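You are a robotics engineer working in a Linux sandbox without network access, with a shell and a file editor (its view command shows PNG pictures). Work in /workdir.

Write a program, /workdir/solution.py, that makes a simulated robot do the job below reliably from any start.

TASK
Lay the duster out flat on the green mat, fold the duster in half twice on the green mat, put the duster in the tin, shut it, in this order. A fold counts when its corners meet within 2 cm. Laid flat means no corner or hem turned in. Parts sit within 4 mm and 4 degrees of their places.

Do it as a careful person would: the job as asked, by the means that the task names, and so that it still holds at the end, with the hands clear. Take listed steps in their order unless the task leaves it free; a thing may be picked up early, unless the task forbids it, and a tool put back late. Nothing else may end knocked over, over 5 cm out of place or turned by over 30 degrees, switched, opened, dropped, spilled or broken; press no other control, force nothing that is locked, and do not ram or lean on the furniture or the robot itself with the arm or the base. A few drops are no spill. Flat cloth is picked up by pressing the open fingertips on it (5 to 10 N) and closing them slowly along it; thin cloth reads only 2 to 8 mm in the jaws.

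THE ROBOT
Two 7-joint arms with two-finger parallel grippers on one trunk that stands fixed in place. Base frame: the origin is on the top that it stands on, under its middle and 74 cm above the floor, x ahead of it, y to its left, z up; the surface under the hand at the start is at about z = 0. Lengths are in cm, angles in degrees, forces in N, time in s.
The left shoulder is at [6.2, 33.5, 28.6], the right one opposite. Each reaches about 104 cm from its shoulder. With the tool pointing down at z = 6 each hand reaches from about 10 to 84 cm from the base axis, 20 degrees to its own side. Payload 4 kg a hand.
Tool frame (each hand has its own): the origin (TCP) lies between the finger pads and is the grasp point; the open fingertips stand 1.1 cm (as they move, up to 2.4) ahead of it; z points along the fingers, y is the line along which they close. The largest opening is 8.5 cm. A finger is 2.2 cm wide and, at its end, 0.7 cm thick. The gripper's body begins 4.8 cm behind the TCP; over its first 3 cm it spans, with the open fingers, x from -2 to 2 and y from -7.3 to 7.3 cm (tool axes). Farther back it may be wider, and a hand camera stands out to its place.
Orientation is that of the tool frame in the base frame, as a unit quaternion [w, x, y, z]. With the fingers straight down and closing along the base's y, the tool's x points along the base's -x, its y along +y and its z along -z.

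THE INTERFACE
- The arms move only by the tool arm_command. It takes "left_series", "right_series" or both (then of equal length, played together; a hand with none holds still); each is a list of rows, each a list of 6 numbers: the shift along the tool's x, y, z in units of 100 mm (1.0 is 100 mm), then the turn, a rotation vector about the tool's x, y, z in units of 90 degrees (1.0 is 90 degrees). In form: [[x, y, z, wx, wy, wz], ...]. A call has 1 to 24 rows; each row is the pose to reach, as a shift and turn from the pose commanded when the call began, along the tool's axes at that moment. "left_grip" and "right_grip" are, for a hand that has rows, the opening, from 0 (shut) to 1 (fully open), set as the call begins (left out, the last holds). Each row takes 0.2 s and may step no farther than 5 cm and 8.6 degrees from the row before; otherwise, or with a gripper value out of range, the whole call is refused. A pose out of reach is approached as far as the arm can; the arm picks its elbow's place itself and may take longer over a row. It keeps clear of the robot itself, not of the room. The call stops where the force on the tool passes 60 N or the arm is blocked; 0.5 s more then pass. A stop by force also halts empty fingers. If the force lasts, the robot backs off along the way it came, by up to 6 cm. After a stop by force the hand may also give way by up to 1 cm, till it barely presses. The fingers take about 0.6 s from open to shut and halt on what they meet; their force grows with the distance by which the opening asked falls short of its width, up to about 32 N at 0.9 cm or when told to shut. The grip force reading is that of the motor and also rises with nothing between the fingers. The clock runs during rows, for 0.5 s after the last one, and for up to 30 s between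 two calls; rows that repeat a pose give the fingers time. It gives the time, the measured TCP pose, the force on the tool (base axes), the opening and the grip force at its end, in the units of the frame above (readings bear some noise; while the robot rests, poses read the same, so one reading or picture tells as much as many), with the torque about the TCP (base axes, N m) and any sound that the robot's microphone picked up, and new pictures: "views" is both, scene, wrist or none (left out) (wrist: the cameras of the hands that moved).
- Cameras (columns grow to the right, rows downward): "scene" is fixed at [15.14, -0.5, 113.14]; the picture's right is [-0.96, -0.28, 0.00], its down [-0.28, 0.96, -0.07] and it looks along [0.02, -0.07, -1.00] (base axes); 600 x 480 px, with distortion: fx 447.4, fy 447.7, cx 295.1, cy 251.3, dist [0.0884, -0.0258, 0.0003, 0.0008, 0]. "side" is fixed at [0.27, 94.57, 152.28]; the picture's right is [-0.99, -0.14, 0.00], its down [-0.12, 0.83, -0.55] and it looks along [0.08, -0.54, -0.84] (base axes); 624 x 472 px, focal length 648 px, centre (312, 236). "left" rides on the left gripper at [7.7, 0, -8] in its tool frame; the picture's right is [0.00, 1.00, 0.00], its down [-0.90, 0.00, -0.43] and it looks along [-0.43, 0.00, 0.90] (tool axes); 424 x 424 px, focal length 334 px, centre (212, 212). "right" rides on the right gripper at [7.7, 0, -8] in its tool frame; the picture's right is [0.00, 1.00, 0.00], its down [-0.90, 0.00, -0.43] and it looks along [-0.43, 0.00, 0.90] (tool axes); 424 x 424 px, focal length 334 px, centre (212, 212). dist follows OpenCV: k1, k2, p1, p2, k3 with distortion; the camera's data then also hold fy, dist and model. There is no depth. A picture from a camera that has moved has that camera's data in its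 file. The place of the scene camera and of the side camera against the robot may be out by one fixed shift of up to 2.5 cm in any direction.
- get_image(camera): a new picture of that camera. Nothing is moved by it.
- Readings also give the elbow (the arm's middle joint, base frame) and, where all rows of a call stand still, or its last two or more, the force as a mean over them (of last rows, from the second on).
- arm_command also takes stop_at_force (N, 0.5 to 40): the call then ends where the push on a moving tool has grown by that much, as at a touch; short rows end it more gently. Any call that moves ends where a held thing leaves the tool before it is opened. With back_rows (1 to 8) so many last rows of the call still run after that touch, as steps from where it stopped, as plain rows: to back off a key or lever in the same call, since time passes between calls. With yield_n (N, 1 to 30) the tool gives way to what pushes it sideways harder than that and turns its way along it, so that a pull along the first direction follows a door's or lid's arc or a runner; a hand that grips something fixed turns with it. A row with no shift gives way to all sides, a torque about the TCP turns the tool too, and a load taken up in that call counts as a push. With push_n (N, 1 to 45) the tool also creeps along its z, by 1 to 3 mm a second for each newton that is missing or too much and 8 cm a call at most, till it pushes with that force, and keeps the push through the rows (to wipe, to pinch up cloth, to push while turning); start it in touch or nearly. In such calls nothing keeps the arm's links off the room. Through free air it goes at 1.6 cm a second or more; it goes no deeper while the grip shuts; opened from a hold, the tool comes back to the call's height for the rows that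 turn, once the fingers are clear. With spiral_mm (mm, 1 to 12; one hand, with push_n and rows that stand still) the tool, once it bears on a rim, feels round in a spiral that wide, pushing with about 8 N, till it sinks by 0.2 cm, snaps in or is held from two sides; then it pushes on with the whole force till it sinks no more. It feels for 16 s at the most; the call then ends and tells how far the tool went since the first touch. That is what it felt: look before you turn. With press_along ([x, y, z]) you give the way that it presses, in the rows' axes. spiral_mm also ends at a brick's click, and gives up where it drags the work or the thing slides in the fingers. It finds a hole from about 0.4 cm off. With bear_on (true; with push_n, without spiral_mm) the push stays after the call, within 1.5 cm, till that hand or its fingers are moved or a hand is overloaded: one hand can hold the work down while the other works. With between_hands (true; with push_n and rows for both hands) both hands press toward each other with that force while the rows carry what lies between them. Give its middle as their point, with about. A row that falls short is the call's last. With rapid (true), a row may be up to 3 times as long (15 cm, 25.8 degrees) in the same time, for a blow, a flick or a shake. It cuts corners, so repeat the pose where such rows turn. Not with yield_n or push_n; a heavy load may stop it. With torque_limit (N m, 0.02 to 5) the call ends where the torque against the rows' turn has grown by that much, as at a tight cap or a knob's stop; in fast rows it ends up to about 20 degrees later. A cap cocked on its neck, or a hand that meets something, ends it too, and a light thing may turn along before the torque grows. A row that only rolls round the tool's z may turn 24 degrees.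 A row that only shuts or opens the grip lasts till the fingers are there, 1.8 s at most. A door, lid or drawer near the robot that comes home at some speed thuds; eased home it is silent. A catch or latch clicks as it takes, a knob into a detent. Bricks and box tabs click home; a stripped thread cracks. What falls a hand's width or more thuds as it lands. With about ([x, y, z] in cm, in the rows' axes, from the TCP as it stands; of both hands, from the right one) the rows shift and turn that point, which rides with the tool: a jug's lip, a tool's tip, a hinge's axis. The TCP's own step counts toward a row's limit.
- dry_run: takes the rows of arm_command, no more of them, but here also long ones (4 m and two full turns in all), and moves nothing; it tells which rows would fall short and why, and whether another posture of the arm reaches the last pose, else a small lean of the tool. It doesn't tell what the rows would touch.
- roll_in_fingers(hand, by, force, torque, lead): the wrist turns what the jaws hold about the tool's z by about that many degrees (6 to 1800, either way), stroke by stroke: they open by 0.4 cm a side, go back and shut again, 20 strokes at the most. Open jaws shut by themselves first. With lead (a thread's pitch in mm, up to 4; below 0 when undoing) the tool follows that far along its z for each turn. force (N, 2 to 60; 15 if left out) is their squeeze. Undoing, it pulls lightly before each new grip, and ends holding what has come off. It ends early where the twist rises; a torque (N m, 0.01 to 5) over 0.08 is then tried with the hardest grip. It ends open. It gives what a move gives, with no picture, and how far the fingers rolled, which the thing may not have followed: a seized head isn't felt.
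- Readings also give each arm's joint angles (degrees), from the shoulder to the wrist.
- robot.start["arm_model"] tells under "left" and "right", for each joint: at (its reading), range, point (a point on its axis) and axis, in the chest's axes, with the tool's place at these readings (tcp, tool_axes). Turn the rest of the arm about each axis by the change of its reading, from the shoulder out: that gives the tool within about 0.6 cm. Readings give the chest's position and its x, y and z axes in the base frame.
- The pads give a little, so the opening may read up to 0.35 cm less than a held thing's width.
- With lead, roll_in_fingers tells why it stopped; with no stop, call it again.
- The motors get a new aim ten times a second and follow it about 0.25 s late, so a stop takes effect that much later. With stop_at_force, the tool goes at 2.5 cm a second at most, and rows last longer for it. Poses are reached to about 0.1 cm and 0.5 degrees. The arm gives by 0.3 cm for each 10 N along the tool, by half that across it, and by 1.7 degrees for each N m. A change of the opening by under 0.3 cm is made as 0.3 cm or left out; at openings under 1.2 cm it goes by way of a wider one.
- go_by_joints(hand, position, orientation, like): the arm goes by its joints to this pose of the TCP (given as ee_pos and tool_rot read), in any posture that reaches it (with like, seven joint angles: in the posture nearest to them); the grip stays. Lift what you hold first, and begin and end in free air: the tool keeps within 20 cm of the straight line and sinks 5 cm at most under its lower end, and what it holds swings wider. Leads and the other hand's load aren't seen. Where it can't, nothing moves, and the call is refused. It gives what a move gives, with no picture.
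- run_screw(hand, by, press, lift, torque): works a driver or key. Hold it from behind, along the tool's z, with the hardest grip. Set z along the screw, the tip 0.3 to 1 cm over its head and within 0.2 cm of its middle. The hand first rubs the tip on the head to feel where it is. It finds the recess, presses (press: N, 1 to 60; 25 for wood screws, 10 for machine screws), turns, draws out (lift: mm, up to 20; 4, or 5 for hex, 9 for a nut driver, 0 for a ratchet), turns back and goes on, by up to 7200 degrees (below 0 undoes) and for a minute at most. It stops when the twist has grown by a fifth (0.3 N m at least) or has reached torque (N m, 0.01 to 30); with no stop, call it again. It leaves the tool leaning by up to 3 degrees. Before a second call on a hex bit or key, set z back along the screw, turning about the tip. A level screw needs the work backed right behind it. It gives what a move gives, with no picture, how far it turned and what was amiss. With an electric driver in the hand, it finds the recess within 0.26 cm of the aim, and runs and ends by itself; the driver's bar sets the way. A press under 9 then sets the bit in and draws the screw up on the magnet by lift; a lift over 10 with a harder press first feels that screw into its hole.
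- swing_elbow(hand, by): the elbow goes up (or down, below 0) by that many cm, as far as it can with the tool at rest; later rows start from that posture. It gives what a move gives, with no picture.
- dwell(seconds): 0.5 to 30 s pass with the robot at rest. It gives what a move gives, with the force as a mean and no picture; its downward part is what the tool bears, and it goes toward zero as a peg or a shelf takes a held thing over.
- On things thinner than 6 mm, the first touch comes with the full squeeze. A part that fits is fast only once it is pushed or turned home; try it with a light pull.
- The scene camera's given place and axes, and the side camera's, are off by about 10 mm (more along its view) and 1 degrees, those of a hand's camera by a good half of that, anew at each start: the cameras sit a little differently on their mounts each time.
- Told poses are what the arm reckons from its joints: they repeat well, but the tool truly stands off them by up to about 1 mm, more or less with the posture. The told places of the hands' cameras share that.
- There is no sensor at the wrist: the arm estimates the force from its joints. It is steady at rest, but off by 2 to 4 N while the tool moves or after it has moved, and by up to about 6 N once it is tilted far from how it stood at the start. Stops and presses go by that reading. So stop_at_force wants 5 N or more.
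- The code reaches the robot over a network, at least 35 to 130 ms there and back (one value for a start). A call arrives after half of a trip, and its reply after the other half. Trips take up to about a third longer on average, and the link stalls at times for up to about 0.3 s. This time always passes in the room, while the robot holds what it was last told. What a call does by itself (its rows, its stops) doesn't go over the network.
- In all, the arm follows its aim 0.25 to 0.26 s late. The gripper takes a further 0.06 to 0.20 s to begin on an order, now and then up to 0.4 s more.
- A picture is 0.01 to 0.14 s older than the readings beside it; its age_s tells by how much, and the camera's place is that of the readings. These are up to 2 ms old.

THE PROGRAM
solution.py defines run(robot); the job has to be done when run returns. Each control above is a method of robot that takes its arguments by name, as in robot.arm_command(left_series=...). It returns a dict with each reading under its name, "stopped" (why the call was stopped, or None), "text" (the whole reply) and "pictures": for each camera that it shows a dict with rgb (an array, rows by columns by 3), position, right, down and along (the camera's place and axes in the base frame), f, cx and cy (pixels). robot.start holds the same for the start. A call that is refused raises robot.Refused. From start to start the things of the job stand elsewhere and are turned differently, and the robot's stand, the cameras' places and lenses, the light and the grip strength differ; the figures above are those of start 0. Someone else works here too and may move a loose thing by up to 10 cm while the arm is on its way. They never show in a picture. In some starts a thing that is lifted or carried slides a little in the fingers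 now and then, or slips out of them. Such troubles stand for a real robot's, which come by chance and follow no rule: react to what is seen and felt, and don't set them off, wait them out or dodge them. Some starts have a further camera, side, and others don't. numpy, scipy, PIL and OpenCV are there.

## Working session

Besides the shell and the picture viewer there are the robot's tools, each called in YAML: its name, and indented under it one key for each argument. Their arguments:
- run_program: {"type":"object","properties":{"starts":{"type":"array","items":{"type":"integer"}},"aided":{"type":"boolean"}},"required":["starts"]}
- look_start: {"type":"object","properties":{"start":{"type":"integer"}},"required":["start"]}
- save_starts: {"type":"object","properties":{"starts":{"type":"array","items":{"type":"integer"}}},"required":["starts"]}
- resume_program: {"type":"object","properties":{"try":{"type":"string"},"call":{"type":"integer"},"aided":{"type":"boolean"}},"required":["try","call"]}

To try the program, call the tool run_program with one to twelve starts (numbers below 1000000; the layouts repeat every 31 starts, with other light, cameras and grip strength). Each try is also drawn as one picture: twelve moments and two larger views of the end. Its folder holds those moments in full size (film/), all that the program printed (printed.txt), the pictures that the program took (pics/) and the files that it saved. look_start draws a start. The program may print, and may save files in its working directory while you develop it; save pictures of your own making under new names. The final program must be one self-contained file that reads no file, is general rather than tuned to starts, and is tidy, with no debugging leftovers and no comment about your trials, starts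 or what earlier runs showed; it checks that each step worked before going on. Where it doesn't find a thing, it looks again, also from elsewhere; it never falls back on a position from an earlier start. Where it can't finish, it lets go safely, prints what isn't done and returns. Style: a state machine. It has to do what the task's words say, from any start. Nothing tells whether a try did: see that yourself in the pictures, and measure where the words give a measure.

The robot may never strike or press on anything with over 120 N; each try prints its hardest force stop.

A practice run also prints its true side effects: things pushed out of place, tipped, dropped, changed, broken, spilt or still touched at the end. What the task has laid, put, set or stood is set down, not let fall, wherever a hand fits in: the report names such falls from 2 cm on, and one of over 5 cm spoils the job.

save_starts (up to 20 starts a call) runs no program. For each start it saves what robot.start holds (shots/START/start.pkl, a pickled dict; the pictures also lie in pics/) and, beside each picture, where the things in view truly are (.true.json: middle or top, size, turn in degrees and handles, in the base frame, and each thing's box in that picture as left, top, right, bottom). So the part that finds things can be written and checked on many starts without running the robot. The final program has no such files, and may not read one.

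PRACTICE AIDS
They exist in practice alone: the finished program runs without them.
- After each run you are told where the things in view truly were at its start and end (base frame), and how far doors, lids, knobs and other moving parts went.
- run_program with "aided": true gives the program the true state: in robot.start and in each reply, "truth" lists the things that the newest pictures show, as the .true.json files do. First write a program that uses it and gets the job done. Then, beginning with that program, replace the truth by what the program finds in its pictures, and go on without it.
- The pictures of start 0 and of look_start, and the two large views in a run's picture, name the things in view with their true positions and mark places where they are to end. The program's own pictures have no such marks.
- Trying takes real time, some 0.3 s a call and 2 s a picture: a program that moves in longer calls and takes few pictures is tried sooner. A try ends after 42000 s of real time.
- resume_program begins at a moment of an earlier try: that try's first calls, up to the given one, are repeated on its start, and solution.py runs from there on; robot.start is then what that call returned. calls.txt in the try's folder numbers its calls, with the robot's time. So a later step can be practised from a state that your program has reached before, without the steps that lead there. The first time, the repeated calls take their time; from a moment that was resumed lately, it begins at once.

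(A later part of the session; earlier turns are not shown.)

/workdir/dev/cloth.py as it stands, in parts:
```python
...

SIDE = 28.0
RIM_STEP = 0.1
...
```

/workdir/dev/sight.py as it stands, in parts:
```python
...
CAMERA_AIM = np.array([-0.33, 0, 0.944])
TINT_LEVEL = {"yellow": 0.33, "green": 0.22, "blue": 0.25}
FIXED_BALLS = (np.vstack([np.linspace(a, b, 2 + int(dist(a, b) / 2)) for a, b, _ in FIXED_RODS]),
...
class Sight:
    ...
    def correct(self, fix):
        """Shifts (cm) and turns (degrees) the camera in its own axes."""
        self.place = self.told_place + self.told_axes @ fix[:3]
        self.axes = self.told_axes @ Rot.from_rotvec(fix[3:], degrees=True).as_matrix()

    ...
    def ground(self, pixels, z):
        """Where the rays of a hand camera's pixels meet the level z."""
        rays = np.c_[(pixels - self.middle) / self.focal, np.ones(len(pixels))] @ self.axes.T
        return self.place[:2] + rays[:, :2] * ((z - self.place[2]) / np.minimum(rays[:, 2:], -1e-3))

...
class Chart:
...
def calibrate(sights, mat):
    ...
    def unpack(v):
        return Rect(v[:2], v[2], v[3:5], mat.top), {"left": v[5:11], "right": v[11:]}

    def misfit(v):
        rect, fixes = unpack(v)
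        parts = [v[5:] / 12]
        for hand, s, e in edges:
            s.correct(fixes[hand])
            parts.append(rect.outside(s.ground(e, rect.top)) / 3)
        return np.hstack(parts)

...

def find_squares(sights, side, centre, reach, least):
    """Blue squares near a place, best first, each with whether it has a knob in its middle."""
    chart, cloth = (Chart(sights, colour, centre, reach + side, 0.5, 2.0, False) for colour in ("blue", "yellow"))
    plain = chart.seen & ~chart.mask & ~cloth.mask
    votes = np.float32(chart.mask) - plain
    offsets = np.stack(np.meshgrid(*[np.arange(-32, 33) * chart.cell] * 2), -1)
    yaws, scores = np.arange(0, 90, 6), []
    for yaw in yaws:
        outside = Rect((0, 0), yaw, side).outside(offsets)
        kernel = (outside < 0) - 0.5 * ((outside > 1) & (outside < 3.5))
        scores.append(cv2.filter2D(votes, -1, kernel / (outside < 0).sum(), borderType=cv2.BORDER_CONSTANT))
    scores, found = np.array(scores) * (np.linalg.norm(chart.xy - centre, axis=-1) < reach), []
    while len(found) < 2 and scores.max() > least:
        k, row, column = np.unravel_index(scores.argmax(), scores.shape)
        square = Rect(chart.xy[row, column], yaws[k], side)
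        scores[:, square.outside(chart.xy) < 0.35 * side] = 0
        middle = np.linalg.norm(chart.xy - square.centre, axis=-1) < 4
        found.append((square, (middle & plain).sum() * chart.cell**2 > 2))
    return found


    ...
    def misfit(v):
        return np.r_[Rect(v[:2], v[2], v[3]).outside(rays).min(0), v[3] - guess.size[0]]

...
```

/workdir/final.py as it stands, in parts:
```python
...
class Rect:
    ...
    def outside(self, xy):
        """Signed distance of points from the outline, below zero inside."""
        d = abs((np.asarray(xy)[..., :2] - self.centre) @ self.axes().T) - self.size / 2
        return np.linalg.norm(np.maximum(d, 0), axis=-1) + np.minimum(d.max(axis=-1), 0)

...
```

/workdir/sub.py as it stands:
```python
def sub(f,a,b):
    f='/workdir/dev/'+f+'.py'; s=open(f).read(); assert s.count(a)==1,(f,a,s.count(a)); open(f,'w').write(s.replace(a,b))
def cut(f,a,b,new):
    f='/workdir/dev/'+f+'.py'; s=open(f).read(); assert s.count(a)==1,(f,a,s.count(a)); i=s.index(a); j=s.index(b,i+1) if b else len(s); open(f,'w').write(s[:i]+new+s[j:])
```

View /workdir/m.png

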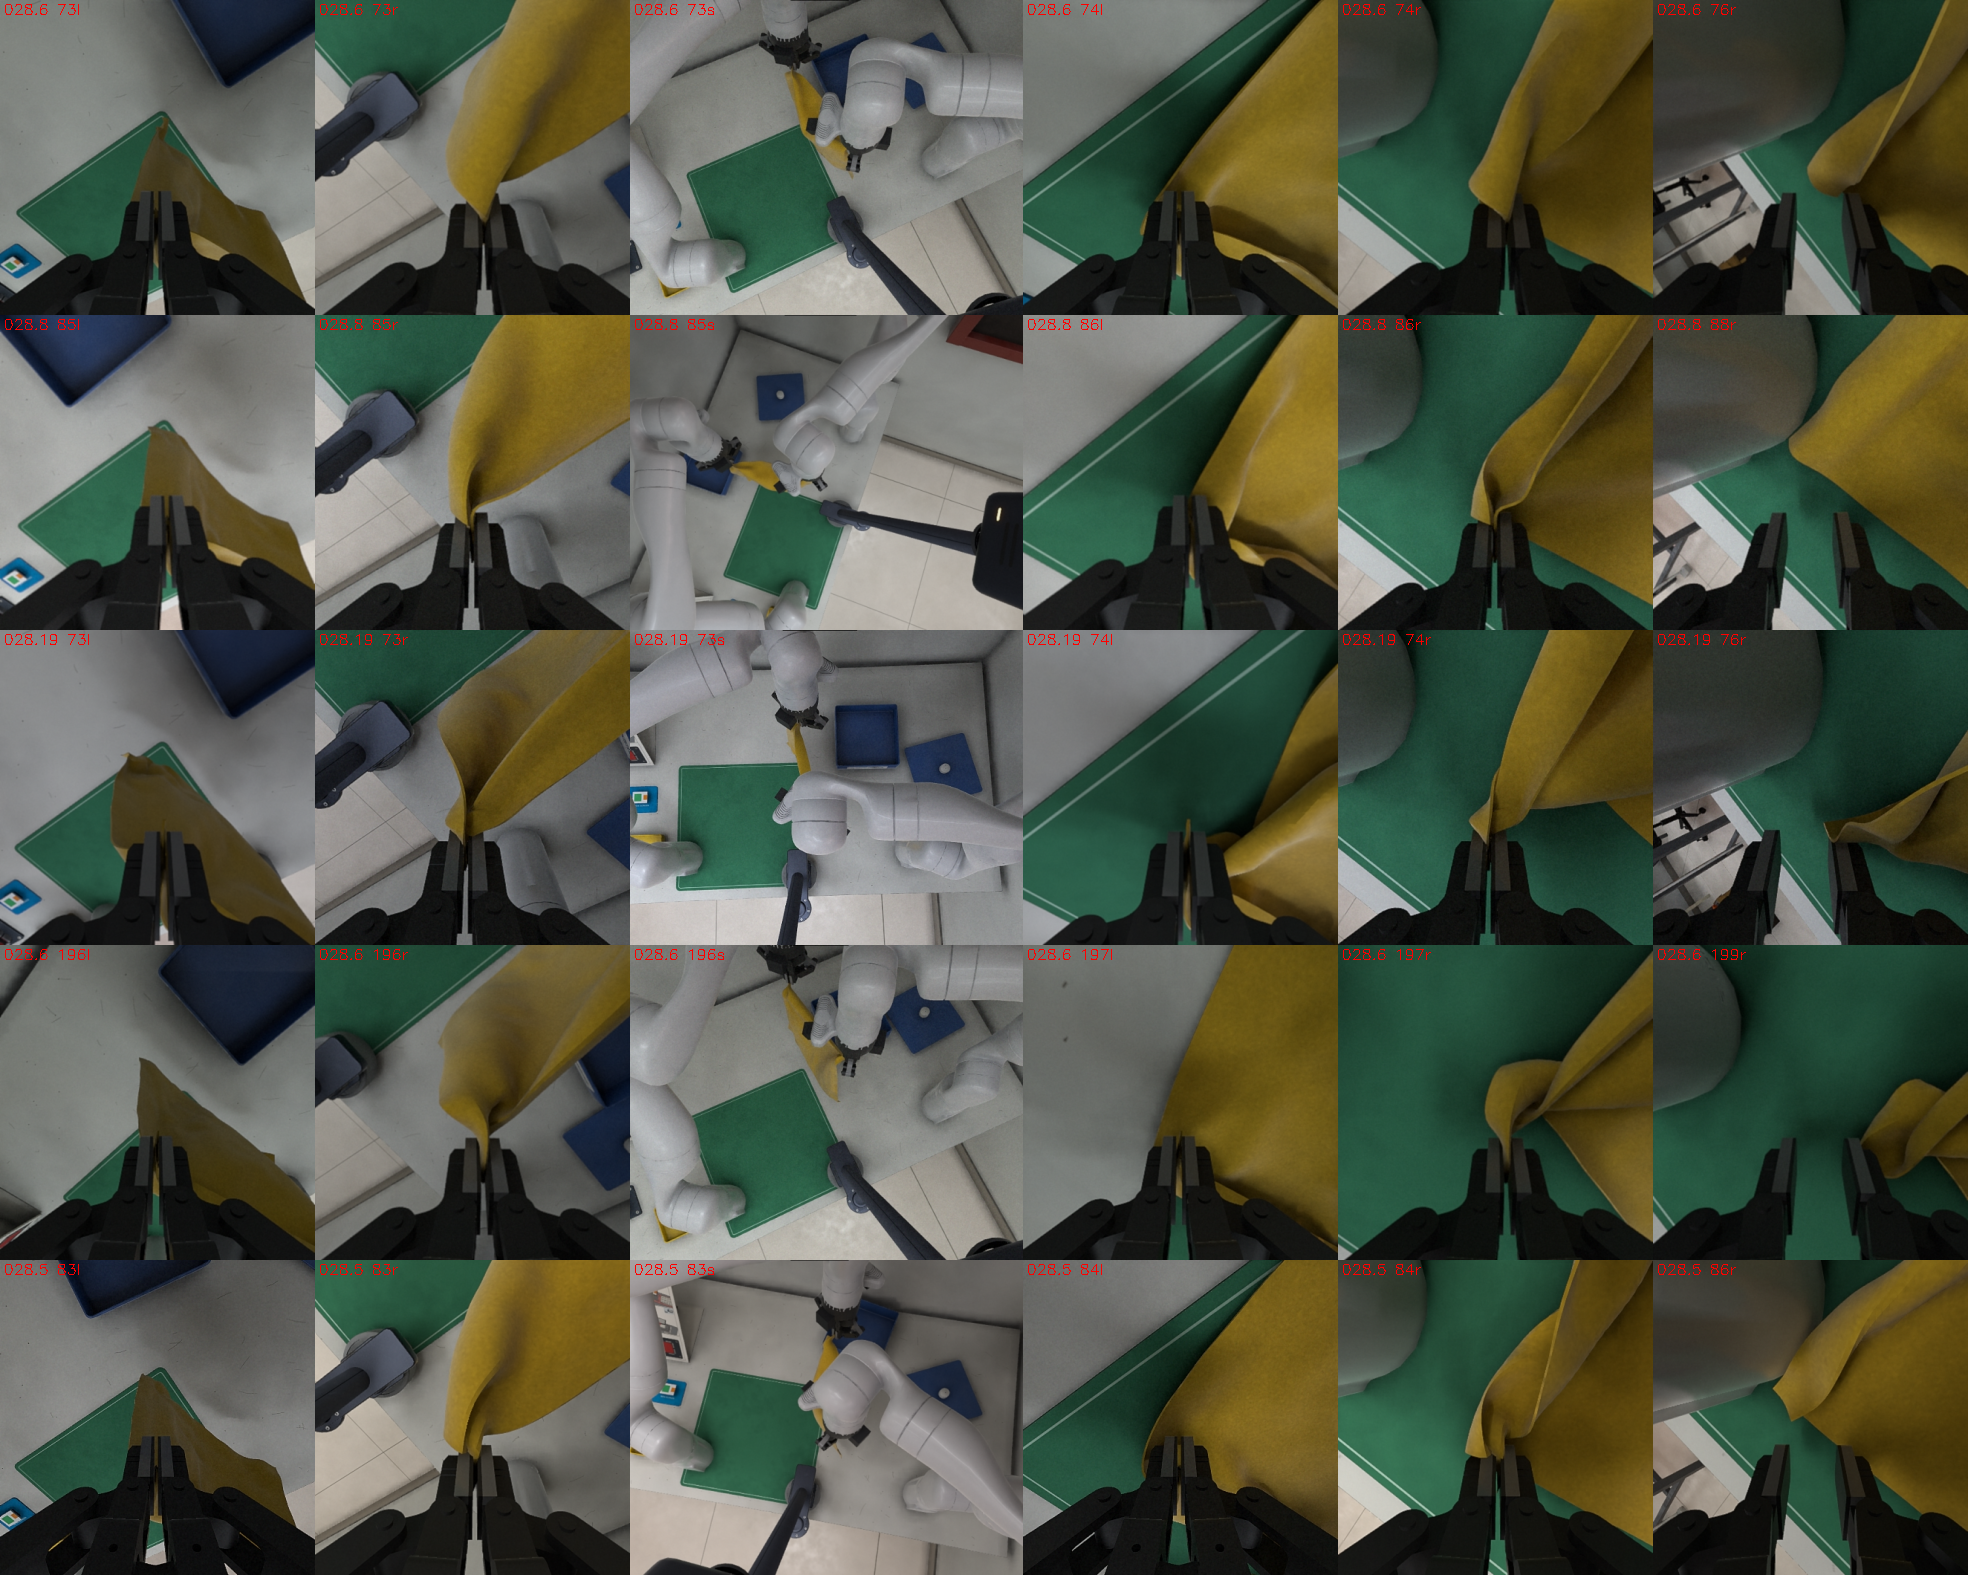

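```bash
cd /workdir; cp -r dev dev_028; cat dev/fake.py; cat sub.py; python3 - <<'E'
from sub import *
cut('sight','    def misfit(v):\n        rect, fixes = unpack(v)','def find_squares','''    def misfit(v, limit):
        rect, fixes = unpack(v)
        parts = [v[5:] / np.tile(MOUNT_ERROR, 2), [7 * (rect.size.mean() - MAT_SIDE)]]
        for hand, s, e in edges:
            s.correct(fixes[hand])
            parts.append(limit * np.tanh(rect.outside(s.ground(e, rect.top)) / limit) / 0.6)
        return np.hstack(parts)

    v = np.r_[mat.centre, mat.yaw, mat.size, np.zeros(12)]
    for limit in (2.0, 0.3):
        v = least_squares(misfit, v, args=(limit,), max_nfev=40).x
    return unpack(v)


''')
sub('sight','TINT_LEVEL =','MOUNT_ERROR = (0.5, 0.5, 0.7, 0.5, 0.5, 0.5)\nMAT_SIDE = 37.1\nTINT_LEVEL =')
sub('cloth','SIDE = 28.0','SIDE = 27.8')
E
grep -n "def calibrate" -A28 dev/sight.py
```

```text
# kinematic stand-in for the robot with a crude renderer, to check plans offline:  fake.py LAYOUT
import numpy as np,pickle,copy,sys,cv2,json,time
from scipy.spatial.transform import Rotation as Rot
class Fake:
    class Refused(Exception): pass
    def __init__(s,n,S,flat=None):
        s.S=S; start=pickle.load(open(f'/workdir/shots/{n}/start.pkl','rb')); T={t['name']:t for t in json.load(open(f'/workdir/shots/{n}/pics/000_scene.true.json'))['things']}
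        s.pics=start['pictures']; s.r={k:v for k,v in start.items() if k not in('pictures','arm_model')}; s.r.update(stopped=None,text=''); s.t=0
        s.tin=S.Rect(T['tin']['centre'],T['tin']['yaw'],18.6,5); s.lid=S.Rect(T['tin lid']['centre'],T['tin lid']['yaw'],18.8,1.5)
        c=np.array(T['duster']['own_corners'])[:,:2]; d=c[3]-c[2]; d/=np.linalg.norm(d); n_=np.array([d[1],-d[0]]); m=(c[2]+c[3])/2
        s.poly=np.array([c[2],c[2]+6*(d+n_),m+7*n_,c[3]+6*(n_-d),c[3],c[3]-6*(n_+d),m-8*n_,c[2]+6*(d-n_)]); s.own=[6,7,0,4]
        if flat: s.poly=S.Rect(flat[:2],flat[2],flat[3:5]).corners(); s.own=[0,1,2,3]
        s.rng=np.random.default_rng(n); s.held={}; s.start=s.reply(['scene','left','right'])
    def picture(s,c):
        S=s.S; p=dict(s.pics[c])
        if c in S.HANDS:
            P,R=s.tcp(c); p.update(position=(P+R@[7.7,0,-8]).tolist(),right=R[:,1].tolist(),down=(R@[-.9026,0,-.4305]).tolist(),along=(R@[-.4305,0,.9026]).tolist())
        p.pop('dist',None); H,W=p['rgb'].shape[:2]; v,u=np.indices((H,W)); A=np.array([p['right'],p['down'],p['along']])
        ray=np.dstack([(u-p['cx'])/p['f'],(v-p['cy'])/p.get('fy',p['f']),np.ones((H,W))])@A; o=np.array(p['position'])
        g=lambda z:o[:2]+ray[...,:2]*((z-o[2])/np.minimum(ray[...,2:],-1e-3))
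        im=np.full((H,W,3),150,np.uint8); im[S.Rect((15,17),0,(36.6,37.6)).outside(g(.2))<0]=(40,100,65)
        for z in(0,2.5,5): im[s.tin.outside(g(z))<0]=(30,50,105)
        G=np.zeros((1400,1400),np.uint8); cv2.fillPoly(G,[np.int32((s.poly+60)*10)],1); q=np.clip((g(.3)+60)*10+.5,0,1399).astype(int); im[(G[q[...,1],q[...,0]]>0)&((s.tin.outside(g(5))<-.5)|(s.tin.outside(s.poly.mean(0))>0))]=(170,130,20)
        for z in(s.lid.top-1.5,s.lid.top): im[s.lid.outside(g(z))<0]=(30,50,105)
        im[np.linalg.norm(g(s.lid.top+1.2)-s.lid.centre,axis=-1)<1.4]=160
        p['rgb']=im; return p
    def tcp(s,h): w,x,y,z=s.r[h+'_tool_rot']; return np.array(s.r[h+'_ee_pos']),Rot.from_quat([x,y,z,w]).as_matrix()
    def where(s,h): a=s.S.Arms.__new__(s.S.Arms); a.reading=s.r; return a.where(h)
    def reply(s,cams):
        s.r['time']=round(s.t,1)
        return dict(copy.deepcopy(s.r),pictures={c:s.picture(c) for c in cams},truth=[dict(name='duster',centre=s.poly.mean(0).tolist(),own_corners=np.c_[s.poly[s.own],[.3]*4].round(1).tolist(),top_z=1,lies_open=.5),dict(name='tin',top=0)]+[dict(name=k,centre=b.centre.round(2).tolist(),yaw=b.yaw,tilt=0) for k,b in(('tin',s.tin),('tin lid',s.lid))] if cams else [])
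    def _set(s,h,p,R):
        S=s.S; x,y,z,w=Rot.from_matrix(R).as_quat(); s.r[h+'_ee_pos']=p.round(2).tolist(); s.r[h+'_tool_rot']=[w,x,y,z]
        q,e,_=S.posture(h,s.where(h)); s.r[h+'_joint angles']=(q[0]*S.MIRROR[h]).tolist(); s.r[h+'_elbow']=e[0].tolist()
    def arm_command(s,**k):
        S=s.S; s.top=0; s.r['stopped']=None; hs=[h for h in S.HANDS if h+'_series' in k]; old={h:s.where(h) for h in hs}
        for h in hs:
            rows=np.array(k[h+'_series']); p,R=s.tcp(h); z=np.vstack([np.zeros(6),rows]); m=3 if k.get('rapid') else 1
            Q=Rot.from_rotvec(z[:,3:]*90,degrees=True); w=old[h]
            if len(rows)>24 or np.linalg.norm(np.diff(z[:,:3],axis=0),axis=1).max()>.5*m or np.degrees((Q[:-1].inv()*Q[1:]).magnitude()).max()>8.6*m: raise s.Refused('step')
            if h+'_grip' in k:
                s.r[h+'_grip_width']=k[h+'_grip']*8.5
                if k[h+'_grip']>.05: s.held.pop(h,None)
                elif h not in s.held:
                    if w[2]<1.2 and cv2.pointPolygonTest(np.float32(s.poly),tuple(map(float,w[:2])),True)>-.5: s.held[h]='poly'
                    elif np.linalg.norm(w[:2]-s.lid.centre)<1.5: s.held[h]='lid'
                    elif abs(s.tin.outside(w[:2]))<1.5: s.held[h]='tin'
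                if h in s.held: s.r[h+'_grip_width']=dict(poly=.22,tin=.4,lid=2.5)[s.held[h]]
            for r in rows: s._set(h,p+R@r[:3]*10,R@Rot.from_rotvec(r[3:]*90,degrees=True).as_matrix()); s.top=max(s.top,s.where(h)[2])
            floor={'tin':2.2,'lid':1.7+4.3*(S.dist(s.where(h)[:2],s.tin.centre)<3)}.get(s.held.get(h),.3)
            if 'stop_at_force' in k and s.where(h)[2]<floor: p,R=s.tcp(h); s._set(h,p+[0,0,floor-s.where(h)[2]],R); s.r['stopped']='force'
            if 'push_n' in k and h not in s.held and S.dist(old[h][:2],s.where(h)[:2])>.5:
                w=s.where(h); t=np.radians(w[3]-old[h][3]); s.poly=(s.poly-old[h][:2])@np.array([[np.cos(t),np.sin(t)],[-np.sin(t),np.cos(t)]])+w[:2]
        cloth=[h for h in s.held if s.held[h]=='poly']
        if len(cloth)==2 and len(hs)==2:
            a,b=s.where('left'),s.where('right'); m=(a+b)[:2]/2; d=(a-b)[:2]/S.dist(a[:2],b[:2]); n=np.array([d[1],-d[0]]); mv=m-(old['left']+old['right'])[:2]/2
            if abs(mv@n)>2: s.dirn=n*np.sign(mv@n)
            if max(a[2],b[2])>1.9 and abs(mv@n)>0: s.high=max(s.top,getattr(s,'high',0))
            wide=S.dist(a[:2],b[:2])>17; rnd=lambda k:s.rng.normal(size=2)*k
            if a[2]<3.8 and getattr(s,'high',0)>8:
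                if s.high>28: r=S.Rect(m-8.1*s.dirn+rnd(1),S.heading(d)+rnd(3)[0],28)
                elif wide: r=S.Rect(m-5.2*s.dirn+rnd(.5),S.heading(d)+rnd(1.5)[0],(28,14.2))
                elif s.high>18: r=S.Rect(s.tin.centre,s.tin.yaw,14.2)
                else: r=S.Rect(m-1.2*s.dirn,S.heading(d),14.2)
                s.poly=r.corners(); s.own=[0,1,2,3]; s.high=0
        else:
            for h in hs:
                if h in s.held:
                    w=s.where(h); t=np.radians(w[3]-old[h][3]); R=np.array([[np.cos(t),np.sin(t)],[-np.sin(t),np.cos(t)]])
                    if s.held[h]=='poly':
                        if len(cloth)==1 and S.dist(w[:2],old[h][:2])>12:
                            u=S.unit(-95+s.rng.normal()*8); v=np.array([-u[1],u[0]]); c=w[:2]
                            u=S.unit(-108+s.rng.normal()*5); v=np.array([-u[1],u[0]]); s.poly=np.array([c-2*u,c+8*u-4*v,c+22*u-9*v,c+36*u,c+20*u+16*v,c+14*u+10*v,c+9*u+5*v]); s.own=[0,2,3,4]
                    else:
                        b=getattr(s,s.held[h]); b.centre=(b.centre-old[h][:2])@R+w[:2]; b.yaw+=np.degrees(t)
                        if s.held[h]=='lid': b.top+=w[2]-old[h][2]
        s.t+=len(rows)*.2+.6; v=k.get('views','none')
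        return s.reply((hs if v in('wrist','both') else [])+(['scene'] if v in('scene','both') else []))
    def go_by_joints(s,hand,position,orientation,like):
        w,x,y,z=orientation; s.r[hand+'_joint angles']=like; s._set(hand,np.array(position),Rot.from_quat([x,y,z,w]).as_matrix()); return s.reply([])
    def dwell(s,seconds): s.t+=seconds; return s.reply([])
    def get_image(s,camera): r=s.reply([camera]); return dict(time=None,pictures=r['pictures'],text='',truth=r['truth'])
if __name__=='__main__':
    import os; sys.path.insert(0,'/workdir'); import solution as S
    n=int(sys.argv[1]); d=f'/workdir/runs/fake_start{n}'; os.system(f'rm -rf {d}; mkdir -p {d}'); os.chdir(d)
    f=Fake(n%31,S,[float(v) for v in sys.argv[2:]]); t=time.process_time(); S.run(f); print('sim',round(f.t),'cpu',round(time.process_time()-t))
def sub(f,a,b):
    f='/workdir/dev/'+f+'.py'; s=open(f).read(); assert s.count(a)==1,(f,a,s.count(a)); open(f,'w').write(s.replace(a,b))
def cut(f,a,b,new):
    f='/workdir/dev/'+f+'.py'; s=open(f).read(); assert s.count(a)==1,(f,a,s.count(a)); i=s.index(a); j=s.index(b,i+1) if b else len(s); open(f,'w').write(s[:i]+new+s[j:])
132:def calibrate(sights, mat):
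133-    """The mat, and each hand camera's small offset on its mount, from the mat's edges in several sights."""
134-    edges = [(hand, s, s.outline("green")) for hand, s in sights]
135-    edges = [(hand, s, e[abs(mat.outside(s.ground(e, mat.top))) < 2.5]) for hand, s, e in edges]
136-
137-    def unpack(v):
138-        return Rect(v[:2], v[2], v[3:5], mat.top), {"left": v[5:11], "right": v[11:]}
139-
140-    def misfit(v, limit):
141-        rect, fixes = unpack(v)
142-        parts = [v[5:] / np.tile(MOUNT_ERROR, 2), [7 * (rect.size.mean() - MAT_SIDE)]]
143-        for hand, s, e in edges:
144-            s.correct(fixes[hand])
145-            parts.append(limit * np.tanh(rect.outside(s.ground(e, rect.top)) / limit) / 0.6)
146-        return np.hstack(parts)
147-
148-    v = np.r_[mat.centre, mat.yaw, mat.size, np.zeros(12)]
149-    for limit in (2.0, 0.3):
150-        v = least_squares(misfit, v, args=(limit,), max_nfev=40).x
151-    return unpack(v)
152-
153-
154-def find_squares(sights, side, centre, reach, least):
155-    """Blue squares near a place, best first, each with whether it has a knob in its middle."""
156-    chart, cloth = (Chart(sights, colour, centre, reach + side, 0.5, 2.0, False) for colour in ("blue", "yellow"))
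157-    plain = chart.seen & ~chart.mask & ~cloth.mask
158-    votes = np.float32(chart.mask) - plain
159-    offsets = np.stack(np.meshgrid(*[np.arange(-32, 33) * chart.cell] * 2), -1)
160-    yaws, scores = np.arange(0, 90, 6), []
```

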